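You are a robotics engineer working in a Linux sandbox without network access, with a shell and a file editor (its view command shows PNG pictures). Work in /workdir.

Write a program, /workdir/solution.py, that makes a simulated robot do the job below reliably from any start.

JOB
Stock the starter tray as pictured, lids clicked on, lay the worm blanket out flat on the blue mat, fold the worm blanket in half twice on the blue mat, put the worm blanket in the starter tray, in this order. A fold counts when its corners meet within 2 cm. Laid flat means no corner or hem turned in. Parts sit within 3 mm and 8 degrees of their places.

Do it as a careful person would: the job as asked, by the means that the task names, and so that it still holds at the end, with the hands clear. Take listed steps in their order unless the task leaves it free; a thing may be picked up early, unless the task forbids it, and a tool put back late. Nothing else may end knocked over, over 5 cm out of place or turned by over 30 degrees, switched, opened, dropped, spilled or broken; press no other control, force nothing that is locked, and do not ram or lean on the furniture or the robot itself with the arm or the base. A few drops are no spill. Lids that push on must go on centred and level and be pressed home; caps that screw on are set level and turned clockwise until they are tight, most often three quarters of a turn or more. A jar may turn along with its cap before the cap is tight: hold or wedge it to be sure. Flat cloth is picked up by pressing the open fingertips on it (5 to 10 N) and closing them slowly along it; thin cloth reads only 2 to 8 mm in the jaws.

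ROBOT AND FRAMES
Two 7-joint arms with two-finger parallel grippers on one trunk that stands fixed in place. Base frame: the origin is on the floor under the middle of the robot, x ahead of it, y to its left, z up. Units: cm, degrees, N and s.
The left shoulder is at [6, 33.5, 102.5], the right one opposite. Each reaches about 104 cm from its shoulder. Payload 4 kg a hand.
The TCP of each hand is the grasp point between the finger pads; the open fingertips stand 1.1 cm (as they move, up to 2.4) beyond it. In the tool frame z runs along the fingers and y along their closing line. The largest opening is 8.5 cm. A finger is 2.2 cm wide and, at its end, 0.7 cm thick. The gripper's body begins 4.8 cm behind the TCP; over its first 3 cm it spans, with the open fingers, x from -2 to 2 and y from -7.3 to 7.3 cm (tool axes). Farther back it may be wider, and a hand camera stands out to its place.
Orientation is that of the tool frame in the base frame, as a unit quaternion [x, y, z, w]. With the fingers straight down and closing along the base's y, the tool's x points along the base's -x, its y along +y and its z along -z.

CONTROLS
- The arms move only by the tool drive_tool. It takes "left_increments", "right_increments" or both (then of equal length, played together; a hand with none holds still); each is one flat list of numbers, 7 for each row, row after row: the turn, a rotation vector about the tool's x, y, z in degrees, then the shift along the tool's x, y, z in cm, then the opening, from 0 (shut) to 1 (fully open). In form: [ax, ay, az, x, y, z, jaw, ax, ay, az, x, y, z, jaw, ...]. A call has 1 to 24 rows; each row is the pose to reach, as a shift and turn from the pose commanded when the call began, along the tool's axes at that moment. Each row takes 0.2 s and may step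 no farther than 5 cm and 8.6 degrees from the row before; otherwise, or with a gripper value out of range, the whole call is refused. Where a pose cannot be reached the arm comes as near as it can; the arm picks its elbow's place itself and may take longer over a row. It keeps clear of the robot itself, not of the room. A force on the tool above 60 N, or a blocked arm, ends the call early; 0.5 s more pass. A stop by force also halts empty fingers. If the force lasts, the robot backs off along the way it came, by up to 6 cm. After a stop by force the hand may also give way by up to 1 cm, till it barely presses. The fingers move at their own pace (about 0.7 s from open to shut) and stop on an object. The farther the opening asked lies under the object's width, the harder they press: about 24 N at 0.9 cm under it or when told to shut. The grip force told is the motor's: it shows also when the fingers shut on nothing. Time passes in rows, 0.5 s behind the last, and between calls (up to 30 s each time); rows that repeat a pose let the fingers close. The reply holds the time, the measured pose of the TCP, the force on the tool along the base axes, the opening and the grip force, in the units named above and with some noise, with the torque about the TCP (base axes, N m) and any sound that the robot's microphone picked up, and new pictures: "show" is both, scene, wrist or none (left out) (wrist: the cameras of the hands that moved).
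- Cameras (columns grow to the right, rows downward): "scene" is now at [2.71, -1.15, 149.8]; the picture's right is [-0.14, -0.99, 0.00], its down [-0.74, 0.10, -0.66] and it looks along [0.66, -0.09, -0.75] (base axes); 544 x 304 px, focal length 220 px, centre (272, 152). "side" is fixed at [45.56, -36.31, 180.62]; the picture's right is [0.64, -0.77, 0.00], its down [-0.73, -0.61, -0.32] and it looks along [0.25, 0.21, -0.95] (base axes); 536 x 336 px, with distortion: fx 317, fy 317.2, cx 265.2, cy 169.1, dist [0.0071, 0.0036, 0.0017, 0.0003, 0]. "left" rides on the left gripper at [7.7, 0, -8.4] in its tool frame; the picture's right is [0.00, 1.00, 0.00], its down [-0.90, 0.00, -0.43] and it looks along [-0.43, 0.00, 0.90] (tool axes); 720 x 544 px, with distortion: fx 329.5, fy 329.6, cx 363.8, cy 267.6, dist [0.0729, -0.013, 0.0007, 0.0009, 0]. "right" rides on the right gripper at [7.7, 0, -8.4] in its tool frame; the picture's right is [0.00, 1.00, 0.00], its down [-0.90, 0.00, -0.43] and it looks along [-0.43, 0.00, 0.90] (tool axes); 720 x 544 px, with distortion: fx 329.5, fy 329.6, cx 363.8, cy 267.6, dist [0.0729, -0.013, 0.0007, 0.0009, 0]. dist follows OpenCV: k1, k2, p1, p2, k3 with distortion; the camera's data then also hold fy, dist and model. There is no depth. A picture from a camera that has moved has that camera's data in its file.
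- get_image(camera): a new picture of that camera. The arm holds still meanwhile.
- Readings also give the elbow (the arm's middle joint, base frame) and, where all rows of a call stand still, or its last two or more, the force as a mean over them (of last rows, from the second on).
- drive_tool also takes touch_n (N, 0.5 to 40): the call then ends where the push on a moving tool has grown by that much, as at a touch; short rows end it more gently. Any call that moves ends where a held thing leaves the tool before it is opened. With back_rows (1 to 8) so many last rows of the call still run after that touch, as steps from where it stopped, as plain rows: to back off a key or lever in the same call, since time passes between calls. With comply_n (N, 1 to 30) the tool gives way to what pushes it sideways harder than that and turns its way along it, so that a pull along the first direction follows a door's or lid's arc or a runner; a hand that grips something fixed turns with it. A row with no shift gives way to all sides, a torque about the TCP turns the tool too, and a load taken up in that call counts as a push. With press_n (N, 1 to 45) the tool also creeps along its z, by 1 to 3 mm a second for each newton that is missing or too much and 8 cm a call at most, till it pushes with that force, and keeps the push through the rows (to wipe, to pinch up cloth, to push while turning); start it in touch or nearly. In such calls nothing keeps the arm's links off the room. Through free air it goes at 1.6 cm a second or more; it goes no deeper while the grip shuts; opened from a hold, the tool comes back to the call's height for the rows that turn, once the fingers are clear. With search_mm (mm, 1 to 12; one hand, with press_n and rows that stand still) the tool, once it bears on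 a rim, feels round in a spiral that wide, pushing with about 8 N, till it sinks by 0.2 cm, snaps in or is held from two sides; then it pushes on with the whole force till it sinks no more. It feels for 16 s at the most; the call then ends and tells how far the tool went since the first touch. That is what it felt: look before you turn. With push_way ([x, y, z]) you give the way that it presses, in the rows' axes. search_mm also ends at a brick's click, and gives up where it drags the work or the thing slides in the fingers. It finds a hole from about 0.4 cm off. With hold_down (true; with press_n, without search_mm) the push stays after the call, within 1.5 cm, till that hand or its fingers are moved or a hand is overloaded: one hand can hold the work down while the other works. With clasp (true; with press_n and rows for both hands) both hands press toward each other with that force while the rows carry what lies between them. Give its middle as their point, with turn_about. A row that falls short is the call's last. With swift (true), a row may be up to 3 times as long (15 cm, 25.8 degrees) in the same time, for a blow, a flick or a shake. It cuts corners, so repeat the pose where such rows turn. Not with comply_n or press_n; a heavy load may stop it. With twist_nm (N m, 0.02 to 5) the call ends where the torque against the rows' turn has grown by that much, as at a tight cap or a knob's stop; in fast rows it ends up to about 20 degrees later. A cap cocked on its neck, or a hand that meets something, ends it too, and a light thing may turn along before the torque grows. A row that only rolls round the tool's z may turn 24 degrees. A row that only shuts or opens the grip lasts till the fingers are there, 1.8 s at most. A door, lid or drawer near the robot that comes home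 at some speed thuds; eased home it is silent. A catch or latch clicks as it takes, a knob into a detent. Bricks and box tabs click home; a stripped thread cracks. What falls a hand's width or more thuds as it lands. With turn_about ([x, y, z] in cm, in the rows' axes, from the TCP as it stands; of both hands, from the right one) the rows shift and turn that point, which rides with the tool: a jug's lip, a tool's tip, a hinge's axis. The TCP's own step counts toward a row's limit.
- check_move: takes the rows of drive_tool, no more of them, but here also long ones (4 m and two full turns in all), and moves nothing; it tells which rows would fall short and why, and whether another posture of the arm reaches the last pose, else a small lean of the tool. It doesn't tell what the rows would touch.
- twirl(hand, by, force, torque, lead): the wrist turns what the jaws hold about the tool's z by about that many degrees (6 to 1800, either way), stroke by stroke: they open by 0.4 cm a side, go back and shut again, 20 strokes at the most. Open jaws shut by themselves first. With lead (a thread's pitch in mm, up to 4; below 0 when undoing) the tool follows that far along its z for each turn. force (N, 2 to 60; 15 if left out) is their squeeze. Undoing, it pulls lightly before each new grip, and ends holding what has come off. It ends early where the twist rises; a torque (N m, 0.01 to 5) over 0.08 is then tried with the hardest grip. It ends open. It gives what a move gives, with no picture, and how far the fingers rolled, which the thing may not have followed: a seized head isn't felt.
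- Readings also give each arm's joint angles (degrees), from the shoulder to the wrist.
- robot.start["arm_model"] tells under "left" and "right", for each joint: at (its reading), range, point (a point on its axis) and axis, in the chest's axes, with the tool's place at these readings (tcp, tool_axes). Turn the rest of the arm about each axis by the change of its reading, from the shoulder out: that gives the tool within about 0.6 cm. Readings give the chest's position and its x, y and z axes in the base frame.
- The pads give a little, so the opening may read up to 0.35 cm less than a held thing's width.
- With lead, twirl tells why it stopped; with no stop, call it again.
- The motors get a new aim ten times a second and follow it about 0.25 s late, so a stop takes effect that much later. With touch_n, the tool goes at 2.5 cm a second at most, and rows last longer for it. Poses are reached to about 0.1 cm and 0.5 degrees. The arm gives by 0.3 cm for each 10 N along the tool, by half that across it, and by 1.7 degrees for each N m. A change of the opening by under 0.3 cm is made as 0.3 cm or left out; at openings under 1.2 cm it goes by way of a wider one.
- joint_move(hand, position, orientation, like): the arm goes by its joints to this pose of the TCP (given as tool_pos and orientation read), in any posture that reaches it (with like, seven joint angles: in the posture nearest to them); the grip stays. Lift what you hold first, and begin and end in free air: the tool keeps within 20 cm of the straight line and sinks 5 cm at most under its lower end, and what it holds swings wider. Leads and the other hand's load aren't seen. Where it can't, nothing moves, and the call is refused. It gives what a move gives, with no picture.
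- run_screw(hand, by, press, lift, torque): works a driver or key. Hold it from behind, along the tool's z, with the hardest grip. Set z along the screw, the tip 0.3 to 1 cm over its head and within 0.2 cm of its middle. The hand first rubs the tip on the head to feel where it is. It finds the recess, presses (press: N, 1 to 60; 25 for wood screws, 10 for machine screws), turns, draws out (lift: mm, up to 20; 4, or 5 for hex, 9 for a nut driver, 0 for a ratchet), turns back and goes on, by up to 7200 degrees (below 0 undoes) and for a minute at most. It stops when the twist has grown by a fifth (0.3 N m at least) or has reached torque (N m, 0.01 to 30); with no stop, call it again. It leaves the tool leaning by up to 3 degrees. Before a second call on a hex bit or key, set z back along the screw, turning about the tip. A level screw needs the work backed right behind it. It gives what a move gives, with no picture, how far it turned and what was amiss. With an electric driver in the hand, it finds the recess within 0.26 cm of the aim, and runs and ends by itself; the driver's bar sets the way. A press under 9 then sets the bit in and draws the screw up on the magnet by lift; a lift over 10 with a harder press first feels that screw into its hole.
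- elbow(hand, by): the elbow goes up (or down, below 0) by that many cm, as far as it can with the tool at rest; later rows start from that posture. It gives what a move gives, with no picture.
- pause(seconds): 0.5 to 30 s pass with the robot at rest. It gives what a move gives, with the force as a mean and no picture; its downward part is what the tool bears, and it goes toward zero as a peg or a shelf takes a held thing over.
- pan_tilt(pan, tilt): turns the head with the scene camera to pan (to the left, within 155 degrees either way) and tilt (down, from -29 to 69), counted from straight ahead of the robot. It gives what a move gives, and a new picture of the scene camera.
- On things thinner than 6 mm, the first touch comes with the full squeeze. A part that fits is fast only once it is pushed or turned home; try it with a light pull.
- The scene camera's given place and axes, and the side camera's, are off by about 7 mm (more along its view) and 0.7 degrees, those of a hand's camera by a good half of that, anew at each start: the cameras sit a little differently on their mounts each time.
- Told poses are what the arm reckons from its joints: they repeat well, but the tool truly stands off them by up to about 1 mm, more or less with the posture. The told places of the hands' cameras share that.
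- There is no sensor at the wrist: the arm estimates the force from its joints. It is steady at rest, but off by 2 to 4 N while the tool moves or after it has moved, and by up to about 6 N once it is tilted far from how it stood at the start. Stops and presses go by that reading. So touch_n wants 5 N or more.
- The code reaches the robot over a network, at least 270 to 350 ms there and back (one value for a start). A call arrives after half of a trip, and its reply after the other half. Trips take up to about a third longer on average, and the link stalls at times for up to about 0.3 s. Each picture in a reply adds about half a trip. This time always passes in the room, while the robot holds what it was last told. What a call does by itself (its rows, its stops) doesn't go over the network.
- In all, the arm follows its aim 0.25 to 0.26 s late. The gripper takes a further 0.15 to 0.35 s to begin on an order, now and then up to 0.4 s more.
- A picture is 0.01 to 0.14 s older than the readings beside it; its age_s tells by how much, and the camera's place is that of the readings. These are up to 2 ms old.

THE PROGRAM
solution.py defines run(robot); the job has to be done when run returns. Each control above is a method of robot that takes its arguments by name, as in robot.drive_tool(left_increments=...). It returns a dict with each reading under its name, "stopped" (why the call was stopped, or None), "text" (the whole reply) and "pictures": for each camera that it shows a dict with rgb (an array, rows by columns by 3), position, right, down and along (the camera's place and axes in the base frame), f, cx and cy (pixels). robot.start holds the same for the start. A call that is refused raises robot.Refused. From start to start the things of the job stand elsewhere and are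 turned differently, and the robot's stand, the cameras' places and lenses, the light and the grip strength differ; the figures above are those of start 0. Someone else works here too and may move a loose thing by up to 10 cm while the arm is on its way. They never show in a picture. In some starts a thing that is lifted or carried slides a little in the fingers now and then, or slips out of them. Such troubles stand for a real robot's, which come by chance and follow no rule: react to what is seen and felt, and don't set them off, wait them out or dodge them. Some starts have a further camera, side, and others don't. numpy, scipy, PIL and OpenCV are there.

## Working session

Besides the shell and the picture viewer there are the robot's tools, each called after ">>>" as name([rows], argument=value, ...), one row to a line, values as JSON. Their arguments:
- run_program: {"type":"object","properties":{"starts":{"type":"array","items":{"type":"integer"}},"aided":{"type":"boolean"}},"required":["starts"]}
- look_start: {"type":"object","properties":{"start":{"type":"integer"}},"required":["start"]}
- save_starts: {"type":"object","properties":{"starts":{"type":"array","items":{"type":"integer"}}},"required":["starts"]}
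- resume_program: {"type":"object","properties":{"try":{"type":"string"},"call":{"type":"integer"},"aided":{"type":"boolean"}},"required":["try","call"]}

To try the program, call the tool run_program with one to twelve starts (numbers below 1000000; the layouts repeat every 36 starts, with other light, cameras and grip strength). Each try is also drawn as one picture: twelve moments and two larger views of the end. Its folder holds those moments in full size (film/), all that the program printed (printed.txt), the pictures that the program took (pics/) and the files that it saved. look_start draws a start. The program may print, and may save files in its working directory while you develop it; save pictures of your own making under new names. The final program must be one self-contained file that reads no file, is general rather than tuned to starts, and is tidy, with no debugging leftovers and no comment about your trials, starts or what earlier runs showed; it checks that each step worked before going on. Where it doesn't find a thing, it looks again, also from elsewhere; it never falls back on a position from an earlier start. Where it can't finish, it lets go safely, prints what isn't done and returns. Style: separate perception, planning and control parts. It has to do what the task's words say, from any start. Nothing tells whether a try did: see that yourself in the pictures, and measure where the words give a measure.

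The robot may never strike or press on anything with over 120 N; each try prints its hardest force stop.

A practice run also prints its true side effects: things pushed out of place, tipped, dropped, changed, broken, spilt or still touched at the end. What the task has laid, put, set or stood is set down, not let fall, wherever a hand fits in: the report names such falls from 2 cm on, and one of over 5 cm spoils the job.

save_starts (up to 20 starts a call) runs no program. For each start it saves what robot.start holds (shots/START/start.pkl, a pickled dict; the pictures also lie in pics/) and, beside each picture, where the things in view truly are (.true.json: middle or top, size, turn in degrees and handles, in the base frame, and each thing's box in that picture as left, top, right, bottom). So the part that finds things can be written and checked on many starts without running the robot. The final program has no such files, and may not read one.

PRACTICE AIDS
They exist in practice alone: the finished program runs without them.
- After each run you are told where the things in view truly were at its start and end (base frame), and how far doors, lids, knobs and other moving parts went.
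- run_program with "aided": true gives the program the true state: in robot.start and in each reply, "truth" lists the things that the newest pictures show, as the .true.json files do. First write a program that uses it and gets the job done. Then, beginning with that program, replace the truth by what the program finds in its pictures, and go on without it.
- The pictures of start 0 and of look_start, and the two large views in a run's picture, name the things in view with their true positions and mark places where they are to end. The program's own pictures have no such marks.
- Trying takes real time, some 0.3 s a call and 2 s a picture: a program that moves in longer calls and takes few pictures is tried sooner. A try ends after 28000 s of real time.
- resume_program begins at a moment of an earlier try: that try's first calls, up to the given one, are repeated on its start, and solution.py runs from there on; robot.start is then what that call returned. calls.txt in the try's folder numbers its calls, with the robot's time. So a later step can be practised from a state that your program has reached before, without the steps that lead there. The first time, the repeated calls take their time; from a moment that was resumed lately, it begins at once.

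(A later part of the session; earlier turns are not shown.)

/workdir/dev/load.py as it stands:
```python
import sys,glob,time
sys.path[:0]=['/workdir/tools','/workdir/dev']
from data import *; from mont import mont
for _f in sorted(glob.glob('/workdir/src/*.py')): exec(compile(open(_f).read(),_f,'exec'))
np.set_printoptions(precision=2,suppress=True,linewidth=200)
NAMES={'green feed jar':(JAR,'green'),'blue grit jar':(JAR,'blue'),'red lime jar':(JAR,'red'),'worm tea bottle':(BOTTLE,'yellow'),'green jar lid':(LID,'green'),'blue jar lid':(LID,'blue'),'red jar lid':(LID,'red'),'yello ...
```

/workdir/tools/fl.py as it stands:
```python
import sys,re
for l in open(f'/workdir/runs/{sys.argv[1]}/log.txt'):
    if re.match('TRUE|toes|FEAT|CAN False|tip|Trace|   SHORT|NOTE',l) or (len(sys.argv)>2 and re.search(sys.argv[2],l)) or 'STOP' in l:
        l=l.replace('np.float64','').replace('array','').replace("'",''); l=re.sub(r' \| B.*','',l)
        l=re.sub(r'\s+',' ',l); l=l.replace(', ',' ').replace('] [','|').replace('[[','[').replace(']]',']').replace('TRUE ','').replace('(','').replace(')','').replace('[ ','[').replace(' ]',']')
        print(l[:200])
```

```bash
cd /workdir && python tools/fl.py 023_start0; python tools/sp.py 023_start0 8:33 5 0.55 60,660,0,480
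```

```text
start [54.3 27.7 74.7|55.4 -8.3 74.3|80.7 -9.8 74.7|79.5 27.4 74.7] open 0.92 top 76.0 dist [36.0 25.3 37.2 25.2 45.9 43.1] 
FEAT start cover 0.98 {-1 1: [54.4 27.0] -1 -1: [54.8 -8.9] 1 -1: [80.7 -9.8] 1 1: [79.6 26.7]} flaw [4.5 1.5 1.7 1.8] 
pinched [53.9 26.6 74.7|55.0 -7.7 74.6|81.4 -8.3 74.6|80.2 26.2 74.3] open 0.89 top 76.3 dist [34.3 26.4 34.5 26.3 44.4 42.2] 
toes {left: [78.14 8.94] right: [55.89 9.45]} {left: [78.34 8.91 74.85] -2 0.21 right: [55.75 9.46 74.73] -1 0.23} 
hanging [54.7 18.4 75.9|55.8 17.6 75.8|81.8 18.3 75.5|81.5 19.7 76.1] open 0.07 top 94.4 dist [1.4 26.0 1.6 26.8 27.1 25.8] 
toes {left: [79.19 18.9  93.04] 0 0.21 right: [56.39 18.69 93.11] 0 0.23} 
laid [55.2 14.9 74.9|55.4 14.6 74.7|82.9 14.4 74.3|82.5 14.7 74.5] open 0.49 top 76.8 dist [0.4 27.5 0.5 27.3 27.7 27.1] 
opened [55.1 14.8 74.9|55.3 14.5 74.7|82.9 14.4 74.3|82.5 14.7 74.5] open 0.5 top 75.3 dist [0.4 27.6 0.5 27.4 27.8 27.2] 
released [55.1 14.8 74.9|55.3 14.5 74.7|82.9 14.4 74.3|82.5 14.7 74.5] open 0.5 top 75.3 dist [0.4 27.6 0.5 27.4 27.8 27.2] 
fold1 [55.1 14.8 74.9|55.3 14.5 74.7|82.9 14.4 74.3|82.5 14.7 74.5] open 0.5 top 75.3 dist [0.4 27.6 0.5 27.4 27.8 27.2] 
FEAT fold1 cover 0.53 {-1 1: [55.2 14.6] -1 -1: [55.5 -3.9] 1 -1: [82.7 -4.1] 1 1: [82.5 14.2]} flaw [0.8 1.4 0.2 1.7] 
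NOTE edge left 0.860000000000003 
NOTE edge right -0.039999999999997815 
pushed [56.5 14.8 74.7|55.5 14.4 75.1|82.9 14.4 74.3|81.4 14.1 74.7] open 0.5 top 76.3 dist [1.1 27.4 1.6 24.9 26.4 25.9] 
NOTE edge left -0.019999999999997797 
pinched [58.4 14.9 75.0|57.6 14.8 74.9|79.9 14.7 74.3|78.4 14.4 74.5] open 0.41 top 80.2 dist [0.8 22.3 1.5 20.0 21.5 20.8] 
toes {left: [68.88 15.23] right: [69.09 -3.92]} {left: [68.89 14.79 78.36] -89 0.23 right: [69.07 -2.63 78.26] 91 0.21} 
lifted [64.9 13.1 76.5|67.4 14.7 76.3|69.8 12.9 76.5|71.3 11.8 77.9] open 0.15 top 89.8 dist [3.0 3.0 2.3 6.7 4.9 5.1] 
hanging [77.7 13.0 75.5|80.5 14.9 76.1|81.5 15.3 76.2|81.9 13.0 77.6] open 0.11 top 89.7 dist [3.4 1.1 2.7 4.7 4.5 2.8] 
swept [74.4 13.0 75.0|76.1 15.2 74.3|76.0 15.6 74.5|75.1 14.1 75.1] open 0.18 top 84.7 dist [2.9 0.5 1.8 1.3 3.1 1.7] 
laid [71.6 13.3 74.3|72.2 15.1 74.3|72.2 15.4 74.4|71.1 14.0 75.1] open 0.24 top 76.8 dist [1.9 0.3 1.9 1.2 2.2 1.7] 
opened [71.6 13.3 74.3|71.9 15.1 74.3|71.9 15.4 74.4|70.8 14.0 75.2] open 0.25 top 76.7 dist [1.8 0.3 2.0 1.4 2.1 1.8] 
released [71.6 13.3 74.3|71.9 15.1 74.3|71.9 15.4 74.4|70.8 14.0 75.2] open 0.25 top 76.7 dist [1.8 0.3 2.0 1.4 2.1 1.8] 
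fold2 [71.6 13.3 74.3|71.9 15.1 74.3|71.9 15.4 74.4|70.8 14.0 75.2] open 0.25 top 76.7 dist [1.8 0.3 2.0 1.4 2.1 1.8] 
FEAT fold2 cover 0.26 {1 1: [71.8 15.1] -1 1: [58.4 14.5] -1 -1: [59.1 -3.4] 1 -1: [72.4 -3.4]} flaw [1.5 1.8 3.9 1.4] 
NOTE edge left -0.29999999999999805 
NOTE edge right 0.3200000000000025 
toes {left: [58.86 12.63 74.6] right: [58.78 -1.68 74.42]} 
pinched [71.6 13.3 74.3|72.1 15.0 74.3|72.2 15.2 74.5|70.8 14.1 75.0] open 0.24 top 77.0 dist [1.8 0.3 1.8 1.3 2.0 1.7] 
toes {left: [58.82 12.71] right: [58.76 -1.63]} {left: [60.62 12.72 75.01] -92 0.32 right: [60.5  -1.58 75.04] 97 0.21} 
lifted [63.3 13.4 77.7|63.6 14.7 78.2|64.3 15.2 78.2|66.3 11.7 80.6] open 0.09 top 92.0 dist [1.4 0.9 4.7 4.5 2.1 4.7] 
hanging [86.4 -17.0 77.0|87.4 -15.0 78.2|88.9 -14.6 78.5|89.7 -19.1 81.3] open 0.11 top 91.7 dist [2.5 1.6 5.4 5.8 3.8 5.6] 
swept [84.8 -17.1 74.9|85.7 -15.1 74.5|86.6 -14.2 74.5|85.3 -18.8 75.2] open 0.18 top 84.8 dist [2.2 1.3 4.8 1.8 3.4 3.8] 
laid [84.2 -17.0 74.8|85.3 -15.3 74.5|85.6 -14.8 74.8|83.6 -18.9 75.6] open 0.25 top 78.0 dist [2.0 0.7 4.6 2.1 2.6 4.1] 
opened [84.0 -16.9 74.9|85.1 -15.1 74.6|85.3 -14.7 74.9|83.4 -18.8 75.6] open 0.26 top 78.0 dist [2.1 0.5 4.6 2.1 2.6 4.2] 
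released [84.0 -16.9 74.9|85.1 -15.1 74.6|85.3 -14.7 74.9|83.4 -18.8 75.6] open 0.26 top 78.0 dist [2.1 0.5 4.6 2.1 2.6 4.2] 
END [84.0 -16.9 74.9|85.1 -15.1 74.6|85.3 -14.7 74.9|83.4 -18.8 75.6] open 0.26 top 78.0 dist [2.1 0.5 4.6 2.1 2.6 4.2] 
```

View /workdir/v/a.png

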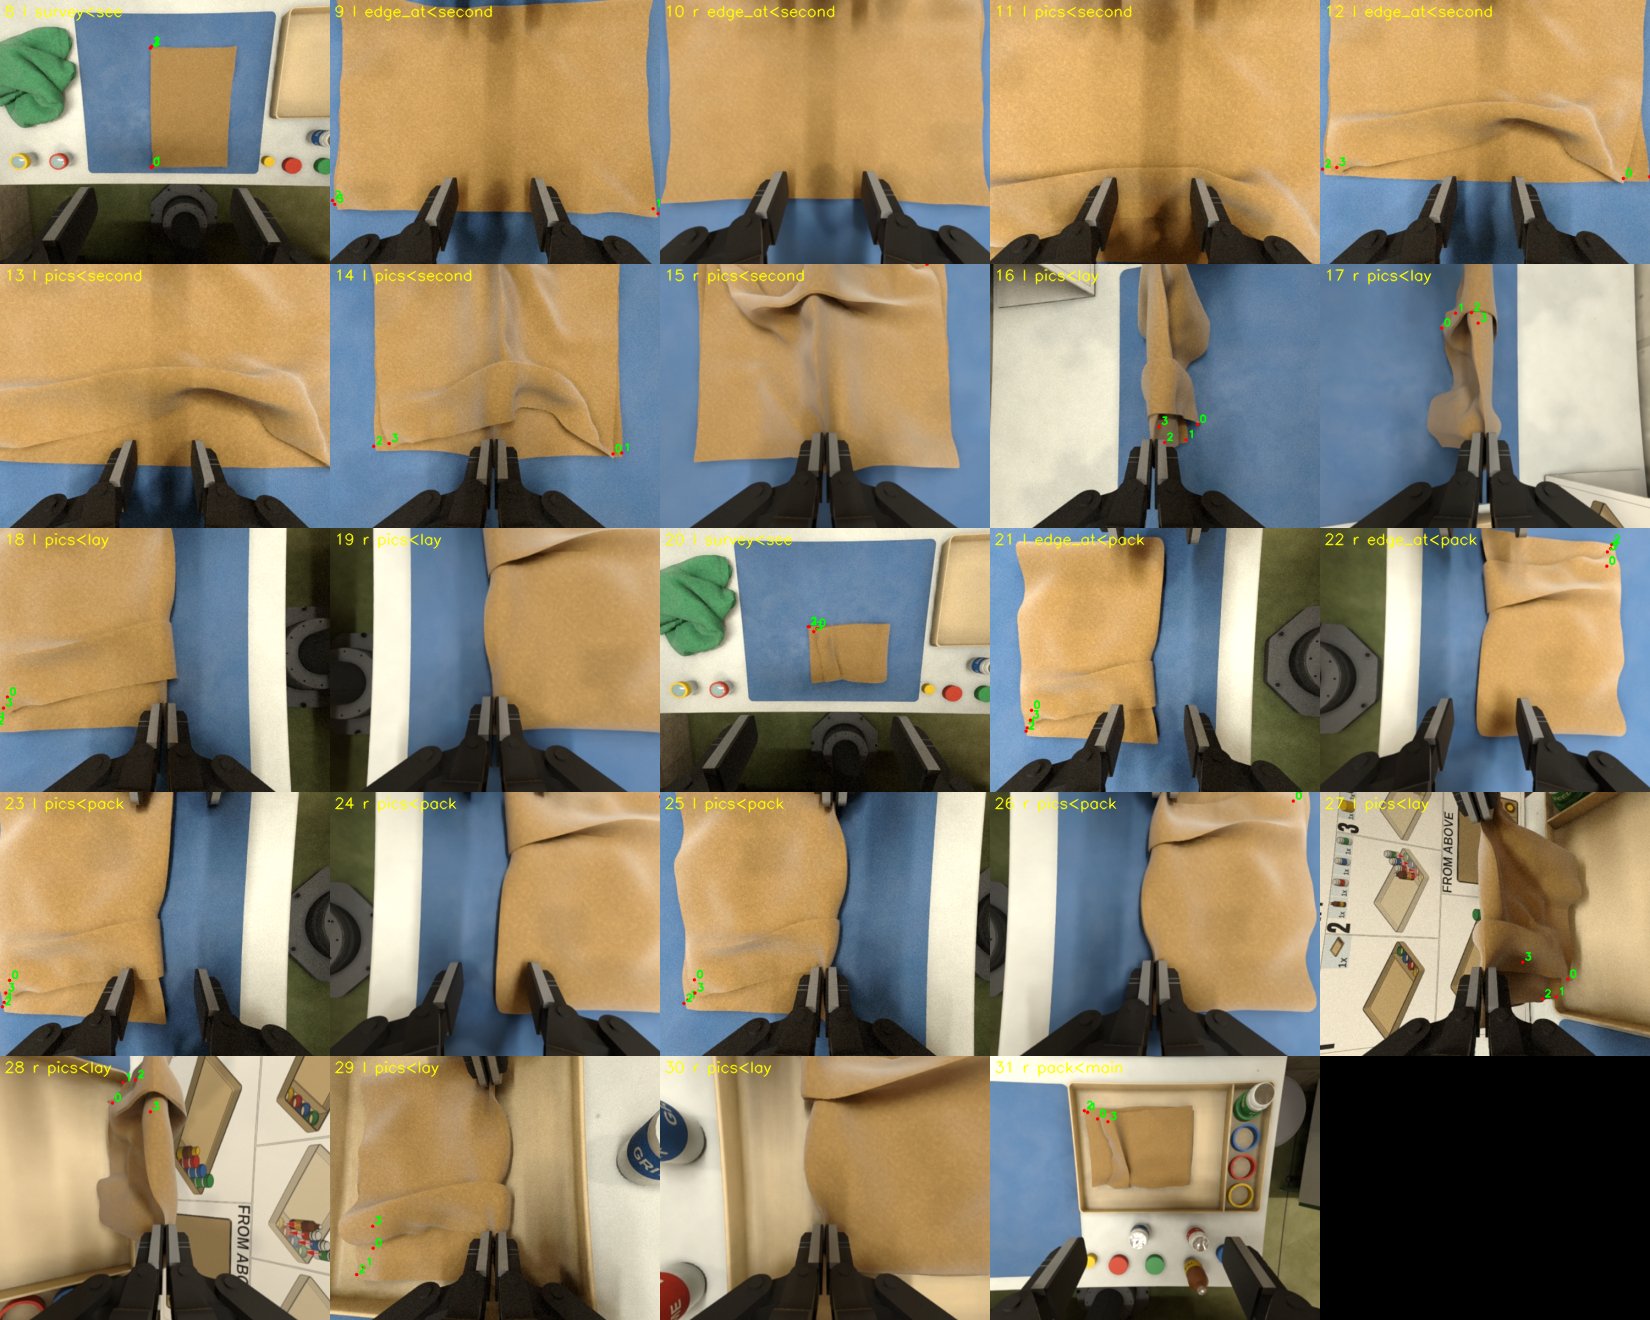

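```bash
cd /workdir
cat tools/cl.py; cat tools/show.py; ls runs; for s in 0 1 2 3 4 5 6 7 8 9 10 11; do echo "== $s"; grep -E "^(FEAT it|TROUBLE|SPREAD|NOT FLAT|TRUE (survey|released))" runs/014_start$s/log.txt | sed -E 's/np.float64//g; s/ at \[.*//; s/^TRUE (survey|released) .* open ([0-9.]+) .*/T\2/; s/FEAT (it[0-9]) cover ([0-9.]+).*/\n\1 c\2/' | tr '\n' ' ' | cut -c1-900; echo; done
```

```text
import sys,re,glob
run=sys.argv[1]; pat=sys.argv[3] if len(sys.argv)>3 else 'SPREAD|TROUBLE|FOLD|NOT FLAT|TRUE (survey|after|over|released|END|in tray)|FEAT|toes'
for s in sys.argv[2].split(','):
    print('==',s)
    for l in open(f'/workdir/runs/{run}_start{s}/log.txt'):
        if re.match(pat,l):
            l=l.replace('np.float64','').replace('array','').replace("'",'')
            l=re.sub(r'\((-?[\d.]+)\)',r'\1',l); l=l.replace(', ',' ').replace('] [','|').replace('[[','[').replace(']]',']').replace('TRUE ','')
            if l.startswith('FEAT'): l=l.split(' at ')[0]+'\n'
            print(' ',l[:190],end='' if l.endswith('\n') and len(l)<=190 else '\n')
# show.py run start pattern first count cols scale [crop] -> v/a.png ; marks true blanket corners
exec(open('/workdir/dev/load.py').read())
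import re
def marked(m,crop=None):
    d=picture(m['file']); v=View(d,(m['mount'] or {}).get(m['cam'])); im=d['rgb'][:,:,::-1].copy()
    im=np.clip(im.astype(float)*min(2.0,200/np.percentile(im,95)),0,255).astype(np.uint8)
    b=m['T'].get('worm blanket')
    if b:
        for i,c in enumerate(b['own_corners']):
            u=v.project(np.array(c)).astype(int); cv2.circle(im,tuple(u),3,(0,0,255),-1); cv2.putText(im,str(i),tuple(u+[4,-4]),0,0.6,(0,255,0),2)
    return im if crop is None else im[crop[2]:crop[3],crop[0]:crop[1]]
def pick(run,s,pat): return [m for m in shots(f'{run}_start{s}') if re.search(pat,m['who']+' '+m['cam'])]
if __name__=='__main__':
    run,ss,pat,sl,cols,scale=sys.argv[1:7]; crop=[int(x) for x in sys.argv[7].split(',')] if len(sys.argv)>7 else None
    ims=[];lab=[]
    for s in ss.split(','):
        ms=pick(run,s,pat); ms=eval(f'ms[{sl}]') if ':' in sl else [ms[int(i)] for i in sl.split(',') if -len(ms)<=int(i)<len(ms)]
        for m in ms: ims.append(marked(m,crop)); lab.append(f"s{s} #{m['n']} {m['cam'][0]} {m['who'].split('<')[0]}")
    cv2.imwrite('v/a.png',mont(ims,int(cols),float(scale),lab))
003_start0
004_start0
005_start0
005_start1
005_start2
005_start3
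006_start0
006_start1
006_start2
006_start3
006_start4
006_start5
007_start0
007_start1
007_start2
007_start3
007_start5
007_start6
007_start8
007_start9
008_start0
008_start1
008_start2
008_start3
008_start5
008_start6
008_start8
008_start9
009_start0
009_start1
009_start10
009_start11
009_start2
009_start3
009_start4
009_start5
009_start6
009_start7
009_start8
009_start9
011_start12
011_start13
012_start12
013_start13
014_start0
014_start1
014_start10
014_start11
014_start2
014_start3
014_start4
014_start5
014_start6
014_start7
014_start8
014_start9
015_start0
016_start0
017_start0
018_start0
019_start0
020_start0
021_start0
022_start0
023_start0
== 0
T0.23  it0 c0.24 SPREAD 26.2 -1 plain T0.37 T0.37  it1 c0.39 T0.38 TROUBLE the blanket is not in the fingers T0.39  it2 c0.39 SPREAD 36.3 -1 plain T0.92 T0.92  it3 c0.99 T0.92 T0.48 T0.48 T0.3 T0.31 T0.34 

== 1
T0.25  it0 c0.27 SPREAD 26.2 -1 press T0.38 T0.38  it1 c0.40 T0.34 T0.58 SPREAD 26.2 1 press T0.76 T0.76  it2 c0.81 SPREAD 36.3 1 press T0.94 T0.94  it3 c1.02 T0.95 T0.44 T0.45 T0.23 T0.23 T0.31 

== 2
T0.23  it0 c0.24 T0.34 T0.22 T0.22  it1 c0.24 T0.23 T0.4 T0.33 T0.4 T0.28 T0.33 T0.46 SPREAD 26.2 1 pull T0.71 T0.71  it2 c0.77 SPREAD 26.2 -1 pull TROUBLE a move was refused: row 1 steps farther than a row can; nothing moved T0.39  it3 c0.41 SPREAD 26.2 1 pull T0.77 T0.77  it4 c0.84 T0.35 TROUBLE the blanket is not in the fingers T0.36  it5 c0.34 SPREAD 36.3 1 pull T0.76 T0.76  it6 c0.82 SPREAD 26.2 -1 pull T0.73 NOT FLAT 

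== 3
T0.23  it0 c0.23 T0.36 T0.35 T0.41 T0.49 TROUBLE a corner is out of reach T0.44  it1 c0.48 T0.38 T0.43 T0.53 T0.55  it2 c0.59 T0.4 T0.43 T0.33 T0.46 T0.53  it3 c0.58 T0.32 T0.43 T0.44  it4 c0.48 T0.41 T0.5 T0.37 T0.45 T0.46  it5 c0.49 SPREAD 36.3 1 plain T0.62 T0.62  it6 c0.66 SPREAD 26.2 -1 plain TROUBLE a move was refused: row 1 steps farther than a row can; nothing moved NOT FLAT 

== 4
T0.22  it0 c0.23 T0.25 T0.3 T0.36 T0.48 SPREAD 26.2 1 press T0.71 T0.71  it1 c0.76 SPREAD 36.3 -1 press T0.75 T0.75  it2 c0.81 SPREAD 36.3 1 press T0.91 T0.91  it3 c0.96 T0.92 T0.51 T0.51 T0.22 T0.31 T0.35 

== 5
T0.23  it0 c0.23 T0.49 T0.55 SPREAD 26.2 1 pull T0.92 T0.92  it1 c0.97 T0.96 T0.46 T0.47 T0.4 T0.4 T0.34 

== 6
T0.23  it0 c0.24 T0.41 T0.47 T0.36 T0.36 T0.55 SPREAD 26.2 1 plain T0.61 T0.61  it1 c0.64 T0.4 T0.29 T0.38 T0.48 T0.49  it2 c0.53 T0.34 TROUBLE the blanket is not in the fingers T0.34  it3 c0.34 TROUBLE a corner is out of reach T0.34  it4 c0.34 TROUBLE a corner is out of reach T0.34  it5 c0.34 TROUBLE a corner is out of reach T0.34  it6 c0.34 TROUBLE a corner is out of reach NOT FLAT 

== 7
T0.24  it0 c0.25 T0.39 T0.46 T0.56 SPREAD 26.2 1 press T0.94 T0.94  it1 c1.01 T0.98 

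== 8
T0.2  it0 c0.20 T0.38 T0.37 T0.37  it1 c0.37 T0.55 T0.55 SPREAD 26.2 1 pull T0.72 T0.72  it2 c0.77 SPREAD 36.3 1 pull T0.96 T0.96  it3 c1.02 T0.97 

== 9
T0.23  it0 c0.24 T0.53 TROUBLE the blanket is not in the fingers T0.35  it1 c0.37 T0.53 T0.55 SPREAD 26.2 1 plain T0.83 T0.83  it2 c0.89 SPREAD 36.3 -1 plain T0.82 T0.82  it3 c0.88 SPREAD 36.3 1 plain T0.92 T0.92  it4 c0.98 T0.96 

== 10
T0.25  it0 c0.26 T0.41 TROUBLE stopped in row 15 (right hand): the held thing left the tool T0.31  it1 c0.31 T0.31 TROUBLE the blanket is not in the fingers T0.27  it2 c0.25 TROUBLE the blanket is not in the fingers T0.25  it3 c0.23 TROUBLE the blanket is not in the fingers T0.24  it4 c0.22 TROUBLE the blanket is not in the fingers T0.33  it5 c0.30 TROUBLE the blanket is not in the fingers T0.4  it6 c0.42 T0.51 TROUBLE stopped in row 11 (right hand): the held thing left the tool NOT FLAT 

== 11
T0.24  it0 c0.25 TROUBLE the blanket is not in the fingers T0.24  it1 c0.24 T0.44 T0.56 SPREAD 26.2 1 pull T0.96 T0.96  it2 c1.03 T0.99 
```

```bash
cd /workdir && python tools/show.py 014 2,3,6 'survey' 0:16 8 0.31 && cp v/a.png v/b.png && python tools/show.py 014 0,4,8,9,10 'survey' 0:8 8 0.31; grep -h -E "^[0-9]+ t[0-9]+/" runs/014_start3/log.txt | awk '{print $2}' | tail -1;  for s in 0 2 3 5 6 7 10; do grep -h -E "^[0-9]+ t[0-9]+/|STOCKED" runs/014_start$s/log.txt | grep -B1 STOCKED | head -1 | cut -c1-20;  grep -h -E "^[0-9]+ t[0-9]+/" runs/014_start$s/log.txt | tail -1 | cut -c1-20; done; nproc
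```

```text
t1135/3614
175 t353/619 back_of
328 t676/1822 rest:8
224 t456/829 back_of
458 t1077/3378 sprea
218 t431/767 back_of
497 t1135/3614 rest:
206 t435/730 back_of
338 t728/1804 rest:8
123 t278/540 back_of
327 t772/2345 rest:8
208 t422/747 back_of
283 t609/1448 take:1
219 t454/790 back_of
376 t790/1795 rest:8
2
```

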